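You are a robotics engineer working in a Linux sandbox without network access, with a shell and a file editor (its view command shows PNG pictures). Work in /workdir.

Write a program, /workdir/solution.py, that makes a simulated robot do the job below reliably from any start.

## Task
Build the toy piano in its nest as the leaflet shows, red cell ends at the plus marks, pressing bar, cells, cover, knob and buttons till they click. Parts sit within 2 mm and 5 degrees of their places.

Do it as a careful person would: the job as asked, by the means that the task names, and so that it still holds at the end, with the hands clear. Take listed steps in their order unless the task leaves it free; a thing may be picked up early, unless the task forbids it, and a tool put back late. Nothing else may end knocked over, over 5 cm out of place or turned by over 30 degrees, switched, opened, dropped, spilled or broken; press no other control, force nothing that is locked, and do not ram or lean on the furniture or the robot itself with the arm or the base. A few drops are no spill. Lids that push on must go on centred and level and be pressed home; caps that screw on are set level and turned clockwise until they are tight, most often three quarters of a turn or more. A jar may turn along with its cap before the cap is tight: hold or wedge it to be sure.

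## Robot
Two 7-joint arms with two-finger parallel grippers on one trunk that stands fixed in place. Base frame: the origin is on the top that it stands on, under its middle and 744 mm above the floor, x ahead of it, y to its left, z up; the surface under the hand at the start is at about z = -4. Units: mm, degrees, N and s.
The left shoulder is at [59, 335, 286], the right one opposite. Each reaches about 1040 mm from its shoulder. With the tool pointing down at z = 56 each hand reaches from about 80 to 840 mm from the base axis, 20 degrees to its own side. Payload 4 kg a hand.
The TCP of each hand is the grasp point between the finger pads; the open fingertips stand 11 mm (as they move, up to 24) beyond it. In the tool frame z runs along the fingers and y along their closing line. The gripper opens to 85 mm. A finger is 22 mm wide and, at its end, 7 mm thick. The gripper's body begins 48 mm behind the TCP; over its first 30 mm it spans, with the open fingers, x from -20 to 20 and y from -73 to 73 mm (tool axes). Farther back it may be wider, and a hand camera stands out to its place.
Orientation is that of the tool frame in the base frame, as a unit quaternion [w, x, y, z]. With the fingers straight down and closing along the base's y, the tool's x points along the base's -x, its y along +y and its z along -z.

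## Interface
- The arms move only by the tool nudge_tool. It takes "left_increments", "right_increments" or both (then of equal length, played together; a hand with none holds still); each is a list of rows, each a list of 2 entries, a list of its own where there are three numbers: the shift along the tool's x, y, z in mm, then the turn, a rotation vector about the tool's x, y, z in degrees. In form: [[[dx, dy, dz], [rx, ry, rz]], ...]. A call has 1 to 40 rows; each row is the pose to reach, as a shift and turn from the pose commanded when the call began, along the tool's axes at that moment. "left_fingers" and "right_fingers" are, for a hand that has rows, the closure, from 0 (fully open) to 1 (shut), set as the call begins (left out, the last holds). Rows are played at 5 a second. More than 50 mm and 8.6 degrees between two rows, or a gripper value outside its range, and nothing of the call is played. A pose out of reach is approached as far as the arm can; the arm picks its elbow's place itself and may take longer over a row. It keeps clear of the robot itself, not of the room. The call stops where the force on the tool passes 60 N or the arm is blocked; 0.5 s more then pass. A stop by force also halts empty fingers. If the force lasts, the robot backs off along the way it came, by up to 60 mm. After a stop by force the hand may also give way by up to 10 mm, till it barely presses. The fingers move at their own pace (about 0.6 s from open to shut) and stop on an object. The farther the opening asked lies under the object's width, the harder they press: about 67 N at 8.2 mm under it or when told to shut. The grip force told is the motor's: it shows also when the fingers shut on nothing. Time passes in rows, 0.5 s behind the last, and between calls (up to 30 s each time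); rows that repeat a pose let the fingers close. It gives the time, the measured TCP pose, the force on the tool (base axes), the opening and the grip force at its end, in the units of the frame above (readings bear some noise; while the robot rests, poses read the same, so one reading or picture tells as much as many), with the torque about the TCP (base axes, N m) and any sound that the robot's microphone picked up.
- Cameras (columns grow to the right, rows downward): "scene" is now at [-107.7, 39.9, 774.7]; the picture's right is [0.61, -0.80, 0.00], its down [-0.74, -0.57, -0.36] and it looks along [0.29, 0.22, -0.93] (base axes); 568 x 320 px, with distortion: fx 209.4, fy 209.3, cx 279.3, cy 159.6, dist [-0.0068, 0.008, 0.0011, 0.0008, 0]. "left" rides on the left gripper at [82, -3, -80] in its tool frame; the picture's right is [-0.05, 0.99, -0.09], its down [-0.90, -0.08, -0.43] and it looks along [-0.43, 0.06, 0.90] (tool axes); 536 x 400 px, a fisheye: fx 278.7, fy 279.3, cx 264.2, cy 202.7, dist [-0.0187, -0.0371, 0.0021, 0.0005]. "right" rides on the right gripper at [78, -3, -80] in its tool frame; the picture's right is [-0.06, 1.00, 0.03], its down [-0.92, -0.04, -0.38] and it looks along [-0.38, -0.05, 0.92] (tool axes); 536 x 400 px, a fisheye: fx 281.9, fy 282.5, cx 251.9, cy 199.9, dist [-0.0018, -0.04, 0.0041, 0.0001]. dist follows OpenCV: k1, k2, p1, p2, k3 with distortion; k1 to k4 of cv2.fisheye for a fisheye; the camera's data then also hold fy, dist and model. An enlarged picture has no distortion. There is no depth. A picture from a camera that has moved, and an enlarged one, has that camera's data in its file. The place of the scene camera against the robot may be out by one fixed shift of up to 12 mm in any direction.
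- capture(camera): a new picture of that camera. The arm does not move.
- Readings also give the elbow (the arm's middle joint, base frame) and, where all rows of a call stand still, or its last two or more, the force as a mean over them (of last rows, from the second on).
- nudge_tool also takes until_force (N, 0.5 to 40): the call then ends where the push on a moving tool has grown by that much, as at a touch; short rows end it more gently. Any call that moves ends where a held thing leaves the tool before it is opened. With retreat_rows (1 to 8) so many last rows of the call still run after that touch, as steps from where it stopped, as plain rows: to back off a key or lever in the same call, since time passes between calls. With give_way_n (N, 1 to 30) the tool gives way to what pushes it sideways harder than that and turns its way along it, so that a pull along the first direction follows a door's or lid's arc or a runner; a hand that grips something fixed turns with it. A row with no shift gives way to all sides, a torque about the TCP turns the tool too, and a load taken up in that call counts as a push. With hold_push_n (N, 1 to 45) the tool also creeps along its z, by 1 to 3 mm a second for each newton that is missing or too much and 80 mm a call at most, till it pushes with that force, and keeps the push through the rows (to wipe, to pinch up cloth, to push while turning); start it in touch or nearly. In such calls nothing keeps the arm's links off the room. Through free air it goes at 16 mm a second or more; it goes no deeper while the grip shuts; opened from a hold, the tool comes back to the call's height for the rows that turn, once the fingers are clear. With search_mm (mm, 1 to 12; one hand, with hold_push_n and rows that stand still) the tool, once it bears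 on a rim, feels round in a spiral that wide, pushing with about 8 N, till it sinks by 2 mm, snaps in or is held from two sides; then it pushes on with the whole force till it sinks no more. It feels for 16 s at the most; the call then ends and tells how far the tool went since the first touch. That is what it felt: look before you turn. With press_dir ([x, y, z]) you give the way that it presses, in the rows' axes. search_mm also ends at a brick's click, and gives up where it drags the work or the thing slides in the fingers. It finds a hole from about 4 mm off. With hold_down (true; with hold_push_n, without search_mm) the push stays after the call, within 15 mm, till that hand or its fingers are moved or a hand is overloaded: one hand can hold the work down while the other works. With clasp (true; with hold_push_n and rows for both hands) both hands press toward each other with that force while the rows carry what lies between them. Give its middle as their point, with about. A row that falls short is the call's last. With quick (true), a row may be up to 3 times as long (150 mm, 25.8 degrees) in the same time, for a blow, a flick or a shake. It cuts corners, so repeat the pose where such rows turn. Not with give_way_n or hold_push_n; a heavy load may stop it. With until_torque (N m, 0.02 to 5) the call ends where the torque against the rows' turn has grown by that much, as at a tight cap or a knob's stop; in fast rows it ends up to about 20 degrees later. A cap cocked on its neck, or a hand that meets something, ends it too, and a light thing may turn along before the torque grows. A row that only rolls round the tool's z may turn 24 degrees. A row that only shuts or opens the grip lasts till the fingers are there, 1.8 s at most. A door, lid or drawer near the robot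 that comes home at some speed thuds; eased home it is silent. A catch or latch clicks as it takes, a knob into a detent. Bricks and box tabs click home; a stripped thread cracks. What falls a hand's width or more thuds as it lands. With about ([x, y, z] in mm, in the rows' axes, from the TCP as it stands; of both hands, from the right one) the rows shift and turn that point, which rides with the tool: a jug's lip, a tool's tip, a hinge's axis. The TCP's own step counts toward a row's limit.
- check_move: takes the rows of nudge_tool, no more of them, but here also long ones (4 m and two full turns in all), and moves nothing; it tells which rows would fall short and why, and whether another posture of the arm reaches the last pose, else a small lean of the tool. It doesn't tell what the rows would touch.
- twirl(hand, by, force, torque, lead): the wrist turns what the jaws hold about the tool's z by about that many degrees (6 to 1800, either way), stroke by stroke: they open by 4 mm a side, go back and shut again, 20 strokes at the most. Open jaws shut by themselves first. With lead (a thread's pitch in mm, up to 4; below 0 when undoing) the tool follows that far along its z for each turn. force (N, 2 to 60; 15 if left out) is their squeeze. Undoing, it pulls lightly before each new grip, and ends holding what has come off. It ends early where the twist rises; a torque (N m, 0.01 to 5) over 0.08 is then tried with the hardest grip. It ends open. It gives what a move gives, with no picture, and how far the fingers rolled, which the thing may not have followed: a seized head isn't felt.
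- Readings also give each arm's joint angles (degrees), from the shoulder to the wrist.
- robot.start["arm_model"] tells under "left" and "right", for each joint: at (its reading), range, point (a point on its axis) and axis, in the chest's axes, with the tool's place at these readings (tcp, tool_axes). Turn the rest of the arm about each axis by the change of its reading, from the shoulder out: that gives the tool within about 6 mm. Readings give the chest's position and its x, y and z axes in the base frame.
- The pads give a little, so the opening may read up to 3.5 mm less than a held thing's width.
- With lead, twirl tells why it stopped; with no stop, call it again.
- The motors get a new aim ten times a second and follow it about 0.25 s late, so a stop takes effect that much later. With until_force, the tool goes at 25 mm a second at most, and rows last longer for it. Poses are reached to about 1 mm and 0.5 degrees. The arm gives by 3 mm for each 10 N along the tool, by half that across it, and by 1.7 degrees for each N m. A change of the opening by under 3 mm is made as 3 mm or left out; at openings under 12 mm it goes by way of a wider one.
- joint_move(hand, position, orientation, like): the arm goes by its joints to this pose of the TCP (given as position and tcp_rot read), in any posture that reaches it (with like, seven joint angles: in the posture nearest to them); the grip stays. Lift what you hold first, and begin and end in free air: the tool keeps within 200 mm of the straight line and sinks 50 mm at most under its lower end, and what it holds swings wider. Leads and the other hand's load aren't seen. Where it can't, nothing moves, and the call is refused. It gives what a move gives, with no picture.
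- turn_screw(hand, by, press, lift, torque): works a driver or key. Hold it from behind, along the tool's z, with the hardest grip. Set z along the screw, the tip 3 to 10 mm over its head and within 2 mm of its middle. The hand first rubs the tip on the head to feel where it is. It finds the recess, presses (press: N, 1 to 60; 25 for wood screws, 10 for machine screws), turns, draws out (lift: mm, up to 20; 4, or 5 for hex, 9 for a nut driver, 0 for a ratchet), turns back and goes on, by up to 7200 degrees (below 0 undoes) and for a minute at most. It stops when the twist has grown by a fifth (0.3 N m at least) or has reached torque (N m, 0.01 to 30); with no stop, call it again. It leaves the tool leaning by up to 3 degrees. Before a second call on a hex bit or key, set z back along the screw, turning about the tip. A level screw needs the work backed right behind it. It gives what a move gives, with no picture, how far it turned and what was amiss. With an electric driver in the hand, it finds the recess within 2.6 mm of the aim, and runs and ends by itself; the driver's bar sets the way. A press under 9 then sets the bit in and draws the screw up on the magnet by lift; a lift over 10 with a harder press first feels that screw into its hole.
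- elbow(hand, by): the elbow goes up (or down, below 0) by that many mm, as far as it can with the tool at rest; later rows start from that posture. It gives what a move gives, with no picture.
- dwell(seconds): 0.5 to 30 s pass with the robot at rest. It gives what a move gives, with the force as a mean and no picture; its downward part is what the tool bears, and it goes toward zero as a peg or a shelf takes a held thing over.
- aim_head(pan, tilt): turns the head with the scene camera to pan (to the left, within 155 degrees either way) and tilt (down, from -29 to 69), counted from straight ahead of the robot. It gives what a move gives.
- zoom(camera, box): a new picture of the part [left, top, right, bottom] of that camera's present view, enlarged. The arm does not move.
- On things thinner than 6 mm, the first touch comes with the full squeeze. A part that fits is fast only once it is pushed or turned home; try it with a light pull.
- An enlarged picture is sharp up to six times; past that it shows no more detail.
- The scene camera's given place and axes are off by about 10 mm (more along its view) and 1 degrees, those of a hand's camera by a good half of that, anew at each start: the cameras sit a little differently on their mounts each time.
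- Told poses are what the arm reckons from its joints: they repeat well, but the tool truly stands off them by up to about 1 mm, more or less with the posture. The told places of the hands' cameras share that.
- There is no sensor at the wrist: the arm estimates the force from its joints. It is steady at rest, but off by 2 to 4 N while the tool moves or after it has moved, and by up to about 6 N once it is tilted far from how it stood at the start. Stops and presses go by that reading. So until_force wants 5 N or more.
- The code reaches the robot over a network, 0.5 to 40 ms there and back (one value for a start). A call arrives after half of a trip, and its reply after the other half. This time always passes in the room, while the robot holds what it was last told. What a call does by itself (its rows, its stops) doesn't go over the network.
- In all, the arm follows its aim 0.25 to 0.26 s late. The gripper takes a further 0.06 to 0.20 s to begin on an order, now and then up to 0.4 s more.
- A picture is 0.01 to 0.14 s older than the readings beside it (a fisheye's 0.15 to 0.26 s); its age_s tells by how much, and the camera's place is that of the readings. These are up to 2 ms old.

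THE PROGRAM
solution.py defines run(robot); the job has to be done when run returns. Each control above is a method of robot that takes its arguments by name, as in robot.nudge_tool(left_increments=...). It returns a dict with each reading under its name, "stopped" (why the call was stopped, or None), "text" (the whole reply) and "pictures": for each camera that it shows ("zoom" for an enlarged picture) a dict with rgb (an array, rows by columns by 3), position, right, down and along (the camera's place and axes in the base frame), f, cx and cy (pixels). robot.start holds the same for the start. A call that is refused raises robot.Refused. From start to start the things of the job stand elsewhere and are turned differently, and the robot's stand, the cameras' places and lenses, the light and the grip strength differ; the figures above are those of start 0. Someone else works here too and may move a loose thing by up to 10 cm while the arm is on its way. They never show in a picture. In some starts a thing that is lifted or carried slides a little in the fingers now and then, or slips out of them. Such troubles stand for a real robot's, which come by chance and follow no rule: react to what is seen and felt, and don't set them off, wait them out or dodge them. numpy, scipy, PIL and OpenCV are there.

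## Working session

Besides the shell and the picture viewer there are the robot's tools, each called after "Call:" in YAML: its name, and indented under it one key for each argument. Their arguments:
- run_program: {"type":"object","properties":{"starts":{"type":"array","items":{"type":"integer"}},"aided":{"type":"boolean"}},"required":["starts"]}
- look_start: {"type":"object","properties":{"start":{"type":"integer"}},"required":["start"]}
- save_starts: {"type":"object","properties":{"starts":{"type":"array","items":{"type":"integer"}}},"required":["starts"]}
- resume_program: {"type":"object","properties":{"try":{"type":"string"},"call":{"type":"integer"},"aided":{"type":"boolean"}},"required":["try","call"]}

Start 0 reads:
time: 0.0
left_position: [471.8, 576.9, 240.7]
left_tcp_rot: [0.0, 0.0, 1.0, 0.0]
left_ft_force: [0.0, 0.0, 0.0]
left_torque: [0.0, 0.0, 0.0]
left_opening: 85.2
left_grip_force: 0.1
left_joint angles: [-13.8, 27.4, 26.9, 85.5, -12.8, 70.1, -137.6]
left_elbow: [249.1, 382.0, 657.8]
right_position: [375.7, 11.2, 346.8]
right_tcp_rot: [0.001, 0.0, 1.0, 0.001]
right_ft_force: [0.0, 0.0, 0.0]
right_torque: [0.0, 0.0, 0.0]
right_opening: 85.2
right_grip_force: 0.1
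right_joint angles: [47.5, 21.0, 0.7, 73.1, -0.3, 85.8, 133.2]
right_elbow: [166.0, -223.0, 678.9]
chest position: [0.0, -0.0, 285.7]
chest axes: [[1.0, -0.0003, 0.0], [0.0003, 1.0, 0.0], [0.0, 0.0, 1.0]]
head pan, tilt: [37.3, 68.8]
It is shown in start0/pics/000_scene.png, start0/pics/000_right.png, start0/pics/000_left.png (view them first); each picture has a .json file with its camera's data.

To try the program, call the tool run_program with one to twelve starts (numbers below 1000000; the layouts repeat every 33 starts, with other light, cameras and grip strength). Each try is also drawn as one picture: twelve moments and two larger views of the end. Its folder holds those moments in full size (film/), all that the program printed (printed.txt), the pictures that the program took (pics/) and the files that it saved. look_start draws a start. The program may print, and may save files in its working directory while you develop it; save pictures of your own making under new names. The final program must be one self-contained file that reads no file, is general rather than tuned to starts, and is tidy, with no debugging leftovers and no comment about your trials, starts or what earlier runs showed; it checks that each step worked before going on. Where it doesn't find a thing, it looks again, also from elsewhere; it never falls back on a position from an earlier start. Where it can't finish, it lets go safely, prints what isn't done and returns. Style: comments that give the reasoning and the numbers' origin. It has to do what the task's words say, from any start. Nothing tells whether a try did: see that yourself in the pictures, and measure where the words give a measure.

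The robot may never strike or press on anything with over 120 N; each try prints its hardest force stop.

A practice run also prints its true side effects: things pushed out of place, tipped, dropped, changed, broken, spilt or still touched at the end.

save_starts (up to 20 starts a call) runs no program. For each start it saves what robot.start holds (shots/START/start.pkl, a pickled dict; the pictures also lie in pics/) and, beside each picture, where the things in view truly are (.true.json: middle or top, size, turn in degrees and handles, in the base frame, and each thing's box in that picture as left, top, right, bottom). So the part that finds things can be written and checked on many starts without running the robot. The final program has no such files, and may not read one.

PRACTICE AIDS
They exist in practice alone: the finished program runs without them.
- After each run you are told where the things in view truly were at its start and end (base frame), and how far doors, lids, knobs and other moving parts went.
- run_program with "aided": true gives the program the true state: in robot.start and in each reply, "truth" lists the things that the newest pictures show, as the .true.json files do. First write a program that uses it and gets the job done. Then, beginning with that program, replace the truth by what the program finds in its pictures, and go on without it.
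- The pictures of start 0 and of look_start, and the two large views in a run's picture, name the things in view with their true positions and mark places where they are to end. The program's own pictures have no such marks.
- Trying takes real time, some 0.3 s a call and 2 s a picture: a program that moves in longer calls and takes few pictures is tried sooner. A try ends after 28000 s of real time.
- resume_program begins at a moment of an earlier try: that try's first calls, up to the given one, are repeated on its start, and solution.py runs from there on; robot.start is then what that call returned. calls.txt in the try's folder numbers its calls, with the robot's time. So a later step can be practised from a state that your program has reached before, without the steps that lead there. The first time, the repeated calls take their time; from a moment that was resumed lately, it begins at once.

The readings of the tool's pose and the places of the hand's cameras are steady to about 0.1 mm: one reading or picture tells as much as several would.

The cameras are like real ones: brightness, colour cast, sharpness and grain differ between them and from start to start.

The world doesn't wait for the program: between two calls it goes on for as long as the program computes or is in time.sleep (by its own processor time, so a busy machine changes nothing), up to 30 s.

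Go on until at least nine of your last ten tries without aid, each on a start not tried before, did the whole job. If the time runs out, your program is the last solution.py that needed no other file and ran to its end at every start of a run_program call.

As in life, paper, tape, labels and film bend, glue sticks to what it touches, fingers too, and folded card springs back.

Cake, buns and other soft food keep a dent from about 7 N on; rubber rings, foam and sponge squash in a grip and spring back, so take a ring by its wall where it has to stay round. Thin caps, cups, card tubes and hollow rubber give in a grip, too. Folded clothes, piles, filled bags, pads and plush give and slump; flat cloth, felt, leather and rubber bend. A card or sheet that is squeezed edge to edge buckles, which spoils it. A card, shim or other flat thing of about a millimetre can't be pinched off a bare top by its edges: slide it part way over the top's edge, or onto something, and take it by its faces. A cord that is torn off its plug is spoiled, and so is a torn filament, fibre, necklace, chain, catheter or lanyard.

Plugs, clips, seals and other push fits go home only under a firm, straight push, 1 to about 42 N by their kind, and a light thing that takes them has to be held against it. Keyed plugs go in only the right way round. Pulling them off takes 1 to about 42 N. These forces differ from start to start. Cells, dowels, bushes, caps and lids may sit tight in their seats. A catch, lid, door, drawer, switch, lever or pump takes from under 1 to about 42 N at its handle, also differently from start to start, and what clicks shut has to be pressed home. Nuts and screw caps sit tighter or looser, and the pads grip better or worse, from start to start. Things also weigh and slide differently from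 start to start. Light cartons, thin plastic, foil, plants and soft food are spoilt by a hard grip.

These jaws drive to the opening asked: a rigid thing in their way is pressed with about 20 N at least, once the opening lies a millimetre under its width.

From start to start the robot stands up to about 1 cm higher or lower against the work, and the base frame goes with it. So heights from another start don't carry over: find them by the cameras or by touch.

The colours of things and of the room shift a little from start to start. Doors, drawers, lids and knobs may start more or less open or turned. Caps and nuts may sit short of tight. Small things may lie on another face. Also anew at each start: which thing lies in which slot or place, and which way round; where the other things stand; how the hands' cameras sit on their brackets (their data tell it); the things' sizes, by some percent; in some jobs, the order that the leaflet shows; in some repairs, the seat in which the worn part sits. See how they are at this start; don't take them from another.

```bash
cd /workdir && ls -laR . | head -50 && cat start0/pics/*.json && nproc && free -g
```

```text
.:
total 16
drwxr-xr-x  4 agent agent 4096 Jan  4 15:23 .
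drwxr-xr-x 22 root  root  4096 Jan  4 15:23 ..
drwxr-xr-x  2 agent agent 4096 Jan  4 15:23 pics
drwxr-xr-x  3 agent agent 4096 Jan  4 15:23 start0

./pics:
total 8
drwxr-xr-x 2 agent agent 4096 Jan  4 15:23 .
drwxr-xr-x 4 agent agent 4096 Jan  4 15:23 ..

./start0:
total 12
drwxr-xr-x 3 agent agent 4096 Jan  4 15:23 .
drwxr-xr-x 4 agent agent 4096 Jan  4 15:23 ..
drwxr-xr-x 2 agent agent 4096 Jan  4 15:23 pics

./start0/pics:
total 896
drwxr-xr-x 2 agent agent   4096 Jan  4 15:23 .
drwxr-xr-x 3 agent agent   4096 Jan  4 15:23 ..
-rw-r--r-- 1 agent agent    272 Jan  1  1970 000_left.json
-rw-r--r-- 1 agent agent 305600 Jan  1  1970 000_left.png
-rw-r--r-- 1 agent agent    270 Jan  1  1970 000_right.json
-rw-r--r-- 1 agent agent 294130 Jan  1  1970 000_right.png
-rw-r--r-- 1 agent agent    271 Jan  1  1970 000_scene.json
-rw-r--r-- 1 agent agent 291007 Jan  1  1970 000_scene.png
{"position": [390.0, 573.8, 319.7], "right": [0.0461, 0.9947, 0.0921], "down": [0.9018, -0.0812, 0.4247], "along": [0.4299, 0.0635, -0.9007], "f": 278.7, "cx": 264.2, "cy": 202.7, "fy": 279.3, "dist": [-0.0187, -0.0371, 0.0021, 0.0005], "model": "fisheye", "age_s": 0.254}{"position": [296.8, 6.8, 428.6], "right": [0.0594, 0.9978, -0.0303], "down": [0.9228, -0.0434, 0.3829], "along": [0.3807, -0.0507, -0.9233], "f": 281.9, "cx": 251.9, "cy": 199.9, "fy": 282.5, "dist": [-0.0018, -0.04, 0.0041, 0.0001], "model": "fisheye", "age_s": 0.193}{"position": [-107.7, 39.9, 774.7], "right": [0.6063, -0.7952, 0.0], "down": [-0.7412, -0.5651, -0.3624], "along": [0.2882, 0.2197, -0.932], "f": 209.4, "cx": 279.3, "cy": 159.6, "fy": 209.3, "dist": [-0.0068, 0.008, 0.0011, 0.0008, 0], "model": "radial", "age_s": 0.081}2
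               total        used        free      shared  buff/cache   available
Mem:               3           0           3           0           0           3
Swap:              0           0           0
```

View /workdir/start0/pics/000_scene.png

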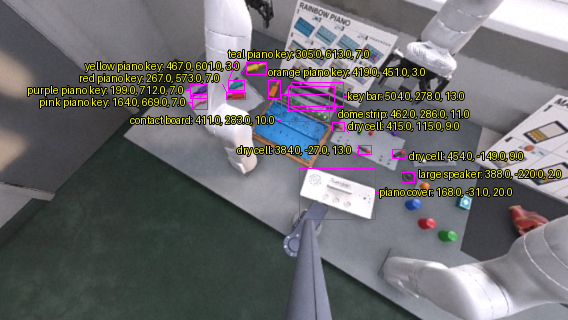

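View /workdir/start0/pics/000_right.png

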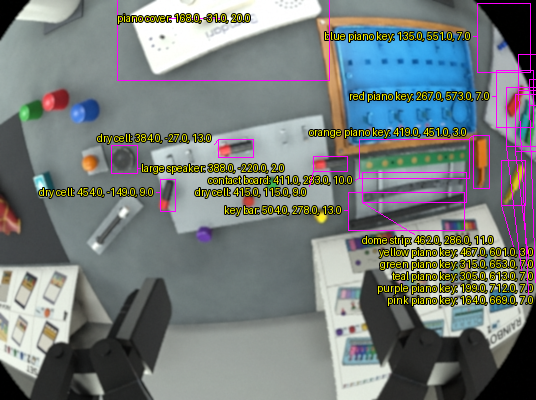

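View /workdir/start0/pics/000_left.png

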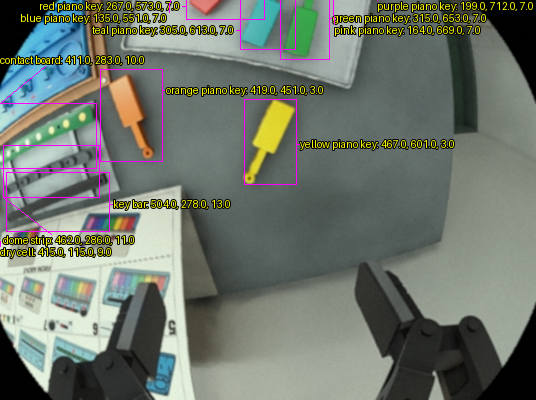

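Call:
save_starts:
  starts: [0,1,2,3,4,5,6,7,8,9,10,11,12,13,14,15,16,17,18,19]

```text
shots/0: start.pkl, pics/000_scene.true.json, pics/000_right.true.json, pics/000_left.true.json
shots/1: start.pkl, pics/000_scene.true.json, pics/000_right.true.json, pics/000_left.true.json
shots/2: start.pkl, pics/000_scene.true.json, pics/000_right.true.json, pics/000_left.true.json
shots/3: start.pkl, pics/000_scene.true.json, pics/000_right.true.json, pics/000_left.true.json
shots/4: start.pkl, pics/000_scene.true.json, pics/000_right.true.json, pics/000_left.true.json
shots/5: start.pkl, pics/000_scene.true.json, pics/000_right.true.json, pics/000_left.true.json
shots/6: start.pkl, pics/000_scene.true.json, pics/000_right.true.json, pics/000_left.true.json
shots/7: start.pkl, pics/000_scene.true.json, pics/000_right.true.json, pics/000_left.true.json
shots/8: start.pkl, pics/000_scene.true.json, pics/000_right.true.json, pics/000_left.true.json
shots/9: start.pkl, pics/000_scene.true.json, pics/000_right.true.json, pics/000_left.true.json
shots/10: start.pkl, pics/000_scene.true.json, pics/000_right.true.json, pics/000_left.true.json
shots/11: start.pkl, pics/000_scene.true.json, pics/000_right.true.json, pics/000_left.true.json
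shots/12: start.pkl, pics/000_scene.true.json, pics/000_right.true.json, pics/000_left.true.json
shots/13: start.pkl, pics/000_scene.true.json, pics/000_right.true.json, pics/000_left.true.json
shots/14: start.pkl, pics/000_scene.true.json, pics/000_right.true.json, pics/000_left.true.json
shots/15: start.pkl, pics/000_scene.true.json, pics/000_right.true.json, pics/000_left.true.json
shots/16: start.pkl, pics/000_scene.true.json, pics/000_right.true.json, pics/000_left.true.json
shots/17: start.pkl, pics/000_scene.true.json, pics/000_right.true.json, pics/000_left.true.json
shots/18: start.pkl, pics/000_scene.true.json, pics/000_right.true.json, pics/000_left.true.json
shots/19: start.pkl, pics/000_scene.true.json, pics/000_right.true.json, pics/000_left.true.json
```

Call:
look_start:
  start: 0

```text
time: 0.0
left_position: [471.8, 576.9, 240.7]
left_tcp_rot: [0.0, 0.0, 1.0, 0.0]
left_ft_force: [0.0, 0.0, 0.0]
left_torque: [0.0, 0.0, 0.0]
left_opening: 85.2
left_grip_force: 0.1
left_joint angles: [-13.8, 27.4, 26.9, 85.5, -12.8, 70.1, -137.6]
left_elbow: [249.1, 382.0, 657.8]
right_position: [375.7, 11.2, 346.8]
right_tcp_rot: [0.001, 0.0, 1.0, 0.001]
right_ft_force: [0.0, 0.0, 0.0]
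right_torque: [0.0, 0.0, 0.0]
right_opening: 85.2
right_grip_force: 0.1
right_joint angles: [47.5, 21.0, 0.7, 73.1, -0.3, 85.8, 133.2]
right_elbow: [166.0, -223.0, 678.9]
chest position: [0.0, -0.0, 285.7]
chest axes: [[1.0, -0.0003, 0.0], [0.0003, 1.0, 0.0], [0.0, 0.0, 1.0]]
head pan, tilt: [37.3, 68.8]
pictures: runs/002_start0/pics/000_scene.png, runs/002_start0/pics/000_right.png, runs/002_start0/pics/000_left.png
```

```bash
cd /workdir && ls -R shots/0 runs; cat shots/0/pics/000_scene.true.json; echo; cat shots/0/pics/000_right.true.json; echo; python3 -c "
import pickle
d=pickle.load(open('shots/0/start.pkl','rb'))
for k,v in d.items():
    if k!='pictures': print(k,v)
for k,v in d['pictures'].items(): print(k,{a:(b if a!='rgb' else b.shape) for a,b in v.items()})
"; python3 -V; pip list 2>/dev/null
```

```text
runs:
002_start0

runs/002_start0:
pics

runs/002_start0/pics:
000_left.json
000_left.png
000_right.json
000_right.png
000_scene.json
000_scene.png

shots/0:
pics
start.pkl

shots/0/pics:
000_left.json
000_left.png
000_left.true.json
000_right.json
000_right.png
000_right.true.json
000_scene.json
000_scene.png
000_scene.true.json
{"time_s": 0.0, "things": [{"name": "contact board", "centre": [411.0, 283.0, 10.0], "size": [231.0, 23.0, 2.0], "yaw": -85.0, "tilt": 0, "foot_top_z": [9.0, 11.0], "box": [281, 94, 329, 121]}, {"name": "dome strip", "centre": [462.0, 286.0, 11.0], "size": [225.0, 16.0, 9.0], "yaw": -83.0, "tilt": 0, "foot_top_z": [0.0, 22.0], "box": [288, 86, 334, 110]}, {"name": "red piano key", "centre": [267.0, 573.0, 7.0], "size": [27.0, 104.0, 14.0], "yaw": 45.0, "tilt": 0, "foot_top_z": [0.0, 14.0], "box": [226, 92, 245, 99]}, {"name": "orange piano key", "centre": [419.0, 451.0, 3.0], "size": [27.0, 104.0, 14.0], "yaw": -76.0, "tilt": 0,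 "foot_top_z": [-4.0, 10.0], "box": [268, 80, 280, 98]}, {"name": "yellow piano key", "centre": [467.0, 601.0, 3.0], "size": [27.0, 104.0, 14.0], "yaw": -117.0, "tilt": 0, "foot_top_z": [-4.0, 10.0], "box": [246, 62, 266, 74]}, {"name": "green piano key", "centre": [315.0, 653.0, 7.0], "size": [27.0, 104.0, 14.0], "yaw": 74.0, "tilt": 0, "foot_top_z": [0.0, 14.0]}, {"name": "teal piano key", "centre": [305.0, 613.0, 7.0], "size": [27.0, 104.0, 14.0], "yaw": 66.0, "tilt": 0, "foot_top_z": [0.0, 14.0], "box": [228, 80, 244, 90]}, {"name": "blue piano key", "centre": [135.0, 551.0, 7.0], "size": [27.0, 104.0, 14.0], "yaw": -141.0, "tilt": 0, "foot_top_z": [0.0, 14.0]}, {"name": "purple piano key", "centre": [199.0, 712.0, 7.0], "size": [27.0, 104.0, 14.0], "yaw": 73.0, "tilt": 0, "foot_top_z": [0.0, 14.0], "box": [190, 84, 207, 98]}, {"name": "pink piano key", "centre": [164.0, 669.0, 7.0], "size": [27.0, 104.0, 14.0], "yaw": 80.0, "tilt": 0, "foot_top_z": [0.0, 14.0], "box": [192, 94, 207, 109]}, {"name": "large speaker", "centre": [388.0, -220.0, 2.0], "size": [41.0, 40.0, 13.0], "yaw": 126.0, "tilt": 0, "foot_top_z": [-4.0, 9.0], "box": [401, 172, 414, 182]}, {"name": "key bar", "centre": [504.0, 278.0, 13.0], "size": [250.0, 14.0, 8.0], "yaw": 99.0, "tilt": 0, "foot_top_z": [9.0, 17.0], "box": [291, 82, 343, 106]}, {"name": "dry cell", "centre": [415.0, 115.0, 9.0], "size": [52.0, 14.0, 15.0], "yaw": -84.0, "tilt": 13, "foot_top_z": [1.0, 18.0], "box": [332, 122, 344, 131]}, {"name": "dry cell", "centre": [384.0, -27.0, 13.0], "size": [52.0, 14.0, 15.0], "yaw": -82.0, "tilt": 5, "foot_top_z": [5.0, 21.0], "box": [358, 145, 371, 154]}, {"name": "dry cell", "centre": [454.0, -149.0, 9.0], "size": [52.0, 14.0, 15.0], "yaw": -25.0, "tilt": 13, "foot_top_z": [1.0, 18.0], "box":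 [392, 149, 405, 158]}, {"name": "piano cover", "centre": [168.0, -31.0, 20.0], "size": [262.0, 115.0, 48.0], "yaw": -73.0, "tilt": 0, "foot_top_z": [-4.0, 44.0], "box": [299, 168, 375, 219]}]}
{"time_s": 0.0, "things": [{"name": "contact board", "centre": [411.0, 283.0, 10.0], "size": [231.0, 23.0, 2.0], "yaw": -85.0, "tilt": 0, "foot_top_z": [9.0, 11.0], "box": [359, 139, 469, 178]}, {"name": "dome strip", "centre": [462.0, 286.0, 11.0], "size": [225.0, 16.0, 9.0], "yaw": -83.0, "tilt": 0, "foot_top_z": [0.0, 22.0], "box": [362, 172, 466, 202]}, {"name": "red piano key", "centre": [267.0, 573.0, 7.0], "size": [27.0, 104.0, 14.0], "yaw": 45.0, "tilt": 0, "foot_top_z": [0.0, 14.0], "box": [496, 70, 533, 127]}, {"name": "orange piano key", "centre": [419.0, 451.0, 3.0], "size": [27.0, 104.0, 14.0], "yaw": -76.0, "tilt": 0, "foot_top_z": [-4.0, 10.0], "box": [473, 135, 489, 188]}, {"name": "yellow piano key", "centre": [467.0, 601.0, 3.0], "size": [27.0, 104.0, 14.0], "yaw": -117.0, "tilt": 0, "foot_top_z": [-4.0, 10.0], "box": [501, 160, 525, 205]}, {"name": "green piano key", "centre": [315.0, 653.0, 7.0], "size": [27.0, 104.0, 14.0], "yaw": 74.0, "tilt": 0, "foot_top_z": [0.0, 14.0], "box": [515, 94, 542, 151]}, {"name": "teal piano key", "centre": [305.0, 613.0, 7.0], "size": [27.0, 104.0, 14.0], "yaw": 66.0, "tilt": 0, "foot_top_z": [0.0, 14.0], "box": [506, 87, 537, 146]}, {"name": "blue piano key", "centre": [135.0, 551.0, 7.0], "size": [27.0, 104.0, 14.0], "yaw": -141.0, "tilt": 0, "foot_top_z": [0.0, 14.0], "box": [477, 3, 530, 72]}, {"name": "purple piano key", "centre": [199.0, 712.0, 7.0], "size": [27.0, 104.0, 14.0], "yaw": 73.0, "tilt": 0, "foot_top_z": [0.0, 14.0], "box": [529, 79, 541, 105]}, {"name": "pink piano key", "centre": [164.0, 669.0, 7.0], "size":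 [27.0, 104.0, 14.0], "yaw": 80.0, "tilt": 0, "foot_top_z": [0.0, 14.0], "box": [518, 54, 538, 90]}, {"name": "large speaker", "centre": [388.0, -220.0, 2.0], "size": [41.0, 40.0, 13.0], "yaw": 126.0, "tilt": 0, "foot_top_z": [-4.0, 9.0], "box": [111, 145, 137, 173]}, {"name": "key bar", "centre": [504.0, 278.0, 13.0], "size": [250.0, 14.0, 8.0], "yaw": 99.0, "tilt": 0, "foot_top_z": [9.0, 17.0], "box": [348, 192, 464, 230]}, {"name": "dry cell", "centre": [415.0, 115.0, 9.0], "size": [52.0, 14.0, 15.0], "yaw": -84.0, "tilt": 13, "foot_top_z": [1.0, 18.0], "box": [313, 156, 347, 171]}, {"name": "dry cell", "centre": [384.0, -27.0, 13.0], "size": [52.0, 14.0, 15.0], "yaw": -82.0, "tilt": 5, "foot_top_z": [5.0, 21.0], "box": [218, 139, 253, 157]}, {"name": "dry cell", "centre": [454.0, -149.0, 9.0], "size": [52.0, 14.0, 15.0], "yaw": -25.0, "tilt": 13, "foot_top_z": [1.0, 18.0], "box": [160, 179, 175, 211]}, {"name": "piano cover", "centre": [168.0, -31.0, 20.0], "size": [262.0, 115.0, 48.0], "yaw": -73.0, "tilt": 0, "foot_top_z": [-4.0, 44.0], "box": [117, -46, 329, 80]}]}
stopped None
text time: 0.0
left_position: [471.8, 576.9, 240.7]
left_tcp_rot: [0.0, 0.0, 1.0, 0.0]
left_ft_force: [0.0, 0.0, 0.0]
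left_torque: [0.0, 0.0, 0.0]
left_opening: 85.2
left_grip_force: 0.1
left_joint angles: [-13.8, 27.4, 26.9, 85.5, -12.8, 70.1, -137.6]
left_elbow: [249.1, 382.0, 657.8]
right_position: [375.7, 11.2, 346.8]
right_tcp_rot: [0.001, 0.0, 1.0, 0.001]
right_ft_force: [0.0, 0.0, 0.0]
right_torque: [0.0, 0.0, 0.0]
right_opening: 85.2
right_grip_force: 0.1
right_joint angles: [47.5, 21.0, 0.7, 73.1, -0.3, 85.8, 133.2]
right_elbow: [166.0, -223.0, 678.9]
chest position: [0.0, -0.0, 285.7]
chest axes: [[1.0, -0.0003, 0.0], [0.0003, 1.0, 0.0], [0.0, 0.0, 1.0]]
head pan, tilt: [37.3, 68.8]
time 0.0
left_position [471.8, 576.9, 240.7]
left_tcp_rot [0.0, 0.0, 1.0, 0.0]
left_ft_force [0.0, 0.0, 0.0]
left_torque [0.0, 0.0, 0.0]
left_opening 85.2
left_grip_force 0.1
left_joint angles [-13.8, 27.4, 26.9, 85.5, -12.8, 70.1, -137.6]
left_elbow [249.1, 382.0, 657.8]
right_position [375.7, 11.2, 346.8]
right_tcp_rot [0.001, 0.0, 1.0, 0.001]
right_ft_force [0.0, 0.0, 0.0]
right_torque [0.0, 0.0, 0.0]
right_opening 85.2
right_grip_force 0.1
right_joint angles [47.5, 21.0, 0.7, 73.1, -0.3, 85.8, 133.2]
right_elbow [166.0, -223.0, 678.9]
chest position [0.0, -0.0, 285.7]
chest axes [[1.0, -0.0003, 0.0], [0.0003, 1.0, 0.0], [0.0, 0.0, 1.0]]
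head pan, tilt [37.3, 68.8]
arm_model {'left': {'at': [-13.76, 27.4, 26.89, 85.49, -12.78, 70.14, -137.57], 'range': [[-175.0, 175.0], [-126.0, 126.0], [-175.0, 175.0], [2.0, 145.0], [-175.0, 175.0], [-117.0, 117.0], [-175.0, 175.0]], 'point': [[60.0, 330.0, -128.3], [58.7, 335.2, 0.0], [151.2, 364.4, 186.8], [249.1, 382.6, 372.3], [397.7, 509.9, 300.2], [471.4, 576.9, 264.3], [471.6, 576.9, 96.8]], 'axis': [[0.0, 0.0, -1.0], [-0.2379, 0.9713, 0.0], [0.447, 0.1095, 0.8878], [-0.6022, 0.7707, 0.2081], [0.6946, 0.6344, -0.3393], [-0.6743, 0.7384, 0.0001], [0.0003, 0.0004, -1.0]], 'slides': [False, False, False, False, False, False, False], 'tcp': [471.6, 576.9, -45.2], 'tool_axes': [[-1.0, 0.0005, -0.0003], [0.0005, 1.0, 0.0004], [0.0003, 0.0004, -1.0]]}, 'right': {'at': [47.51, 20.98, 0.71, 73.1, -0.27, 85.8, 133.16], 'range': [[-175.0, 175.0], [-126.0, 126.0], [-175.0, 175.0], [2.0, 145.0], [-175.0, 175.0], [-117.0, 117.0], [-175.0, 175.0]], 'point': [[60.0, -330.0, -128.3], [64.0, -333.6, 0.0], [119.6, -282.4, 196.5], [165.8, -222.5, 392.9], [303.4, -66.5, 378.0], [375.6, 10.7, 370.5], [375.6, 11.1, 203.0]], 'axis': [[0.0, 0.0, 1.0], [-0.7374, 0.6755, 0.0], [-0.2419, -0.264, -0.9337], [-0.7295, 0.684, -0.0044], [-0.6825, -0.7274, 0.0711], [-0.7293, 0.6842, 0.0003], [-0.0013, -0.0017, 1.0]], 'slides': [False, False, False, False, False, False, False], 'tcp': [375.8, 11.3, 61.0], 'tool_axes': [[-1.0, 0.0003, -0.0012], [0.0003, 1.0, 0.0017], [0.0013, 0.0017, -1.0]]}}
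scene {'position': array([-107.7,   39.9,  774.7]), 'right': array([ 0.6063, -0.7952,  0.    ]), 'down': array([-0.7412, -0.5651, -0.3624]), 'along': array([ 0.2882,  0.2197, -0.932 ]), 'f': 209.4, 'cx': 279.3, 'cy': 159.6, 'fy': 209.3, 'dist': array([-0.0068,  0.008 ,  0.0011,  0.0008,  0.    ]), 'model': 'radial', 'age_s': 0.081, 'rgb': (320, 568, 3)}
right {'position': array([296.8,   6.8, 428.6]), 'right': array([ 0.0594,  0.9978, -0.0303]), 'down': array([ 0.9228, -0.0434,  0.3829]), 'along': array([ 0.3807, -0.0507, -0.9233]), 'f': 281.9, 'cx': 251.9, 'cy': 199.9, 'fy': 282.5, 'dist': array([-0.0018, -0.04  ,  0.0041,  0.0001]), 'model': 'fisheye', 'age_s': 0.193, 'rgb': (400, 536, 3)}
left {'position': array([390. , 573.8, 319.7]), 'right': array([0.0461, 0.9947, 0.0921]), 'down': array([ 0.9018, -0.0812,  0.4247]), 'along': array([ 0.4299,  0.0635, -0.9007]), 'f': 278.7, 'cx': 264.2, 'cy': 202.7, 'fy': 279.3, 'dist': array([-0.0187, -0.0371,  0.0021,  0.0005]), 'model': 'fisheye', 'age_s': 0.254, 'rgb': (400, 536, 3)}
Python 3.13.15
```

Call:
save_starts:
  starts: [20,21,22,23,24,25,26,27,28,29,30,31,32]

```text
shots/20: start.pkl, pics/000_scene.true.json, pics/000_right.true.json, pics/000_left.true.json
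shots/21: start.pkl, pics/000_scene.true.json, pics/000_right.true.json, pics/000_left.true.json
shots/22: start.pkl, pics/000_scene.true.json, pics/000_right.true.json, pics/000_left.true.json
shots/23: start.pkl, pics/000_scene.true.json, pics/000_right.true.json, pics/000_left.true.json
shots/24: start.pkl, pics/000_scene.true.json, pics/000_right.true.json, pics/000_left.true.json
shots/25: start.pkl, pics/000_scene.true.json, pics/000_right.true.json, pics/000_left.true.json
shots/26: start.pkl, pics/000_scene.true.json, pics/000_right.true.json, pics/000_left.true.json
shots/27: start.pkl, pics/000_scene.true.json, pics/000_right.true.json, pics/000_left.true.json
shots/28: start.pkl, pics/000_scene.true.json, pics/000_right.true.json, pics/000_left.true.json
shots/29: start.pkl, pics/000_scene.true.json, pics/000_right.true.json, pics/000_left.true.json
shots/30: start.pkl, pics/000_scene.true.json, pics/000_right.true.json, pics/000_left.true.json
shots/31: start.pkl, pics/000_scene.true.json, pics/000_right.true.json, pics/000_left.true.json
shots/32: start.pkl, pics/000_scene.true.json, pics/000_right.true.json, pics/000_left.true.json
```

```bash
cd /workdir && mkdir -p dev v && python3 -c "
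import numpy,scipy,cv2,PIL; print(numpy.__version__,scipy.__version__,cv2.__version__,PIL.__version__)
import pkgutil; print([m.name for m in pkgutil.iter_modules() if 'site-packages' in str(m.module_finder)])
"; which gcc g++ cc; cat > dev/mont.py <<'E'
import pickle,numpy as np,cv2
ims=[]
for s in range(33):
    d=pickle.load(open(f'shots/{s}/start.pkl','rb'))
    im=d['pictures']['scene']['rgb'][:,:,::-1].copy()
    cv2.putText(im,str(s),(5,20),0,0.7,(0,255,255),2)
    ims.append(im)
    print(s,d['left_position'],d['right_position'],d['head pan, tilt'],d['chest position'])
while len(ims)%12: ims.append(ims[0]*0)
for k in range(3):
    a=ims[k*12:k*12+12]
    cv2.imwrite(f'v/m{k}.png',np.vstack([np.hstack(a[i*3:i*3+3]) for i in range(4)]))
E
python3 dev/mont.py
```

```text
2.3.5 1.16.1 4.12.0 12.3.0
['OpenGL', 'PIL', 'absl', 'etils', 'fsspec', 'glfw', 'importlib_resources', 'mujoco', 'numpy', 'scipy', 'typing_extensions', 'zipp']
0 [471.8, 576.9, 240.7] [375.7, 11.2, 346.8] [37.3, 68.8] [0.0, -0.0, 285.7]
1 [369.9, 71.6, 345.8] [459.9, -290.2, 272.0] [-9.1, 63.7] [0.0, -0.0, 285.7]
2 [442.2, 125.1, 327.3] [481.5, -252.2, 334.8] [-7.5, 62.3] [0.0, 0.1, 285.8]
3 [429.4, 164.6, 272.5] [472.6, -269.8, 267.6] [-7.4, 59.6] [0.1, 0.0, 285.8]
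4 [419.7, 344.7, 341.0] [375.2, -21.6, 277.9] [18.6, 63.2] [-0.0, -0.1, 285.8]
5 [472.8, 621.9, 272.5] [371.9, 57.4, 307.4] [29.0, 58.8] [0.0, -0.1, 285.9]
6 [437.8, 141.2, 315.7] [514.1, -360.4, 257.3] [2.9, 63.3] [0.0, 0.2, 285.7]
7 [442.1, 444.1, 338.1] [376.3, -14.7, 268.5] [32.6, 65.0] [-0.0, 0.1, 285.8]
8 [411.5, 425.0, 293.1] [375.4, 19.8, 237.9] [27.8, 60.4] [-0.0, -0.0, 285.6]
9 [396.9, 548.7, 296.3] [376.0, 8.2, 336.8] [35.6, 61.1] [-0.2, 0.0, 285.9]
10 [374.0, 504.0, 341.2] [374.4, 34.0, 248.7] [36.7, 62.1] [0.0, 0.1, 285.9]
11 [421.1, 464.7, 334.3] [376.3, 1.3, 317.6] [30.1, 62.3] [0.1, -0.1, 285.6]
12 [360.6, 521.4, 344.0] [376.2, 3.7, 244.4] [20.9, 63.3] [0.0, -0.0, 285.8]
13 [351.8, 519.0, 351.0] [375.2, 19.5, 291.8] [34.2, 62.2] [0.0, 0.1, 285.8]
14 [489.0, 237.5, 295.6] [434.1, -151.2, 302.2] [5.0, 63.2] [0.1, 0.1, 285.7]
15 [414.3, 628.7, 326.1] [372.9, 46.5, 251.6] [14.6, 61.8] [0.1, 0.1, 286.0]
16 [381.2, 498.4, 316.3] [451.5, 88.1, 244.2] [51.1, 63.7] [0.1, -0.0, 285.9]
17 [543.0, -19.3, 296.2] [402.3, -447.9, 329.7] [-21.3, 58.3] [0.1, -0.1, 285.8]
18 [401.6, 573.2, 332.5] [374.0, 42.8, 306.6] [30.1, 59.7] [-0.1, 0.0, 285.7]
19 [425.0, 620.4, 256.8] [370.9, 62.0, 274.9] [20.4, 60.7] [0.1, 0.2, 285.8]
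20 [449.0, 603.6, 256.5] [371.9, 56.9, 314.9] [27.3, 57.7] [0.0, 0.1, 285.7]
21 [482.9, 372.1, 275.6] [375.9, -23.1, 274.5] [10.4, 61.3] [-0.2, 0.0, 285.7]
22 [447.7, 106.3, 312.0] [473.6, -358.4, 240.1] [-0.7, 62.7] [0.0, 0.1, 285.8]
23 [464.7, 570.3, 273.4] [372.9, 48.1, 275.0] [32.8, 65.5] [-0.0, -0.1, 286.0]
24 [542.6, -27.0, 323.8] [381.3, -572.7, 346.9] [-26.0, 64.9] [0.0, -0.1, 285.7]
25 [403.5, 453.9, 313.2] [375.6, 26.9, 328.5] [30.0, 59.1] [-0.1, 0.0, 285.8]
26 [207.1, 781.8, 278.5] [375.8, 11.1, 329.4] [23.9, 60.5] [-0.1, 0.0, 285.7]
27 [445.7, 523.3, 286.8] [376.3, 10.5, 314.8] [43.5, 67.0] [0.0, -0.0, 285.9]
28 [536.6, 82.4, 334.4] [464.1, -422.0, 241.3] [-14.1, 55.1] [-0.0, -0.2, 285.7]
29 [447.2, 490.9, 346.6] [373.2, 46.5, 312.2] [33.8, 60.7] [0.0, -0.1, 285.7]
30 [494.1, 410.9, 287.6] [373.7, -44.8, 300.1] [12.3, 60.4] [-0.0, -0.1, 285.8]
31 [440.6, 591.2, 250.3] [375.8, 14.8, 262.1] [26.8, 59.1] [-0.1, 0.1, 285.9]
32 [461.0, 569.1, 270.2] [374.9, 30.8, 296.5] [46.3, 64.5] [0.0, -0.1, 285.9]which: no gcc in (/usr/local/sbin:/usr/local/bin:/usr/sbin:/usr/bin:/sbin:/bin)
which: no g++ in (/usr/local/sbin:/usr/local/bin:/usr/sbin:/usr/bin:/sbin:/bin)
which: no cc in (/usr/local/sbin:/usr/local/bin:/usr/sbin:/usr/bin:/sbin:/bin)
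```

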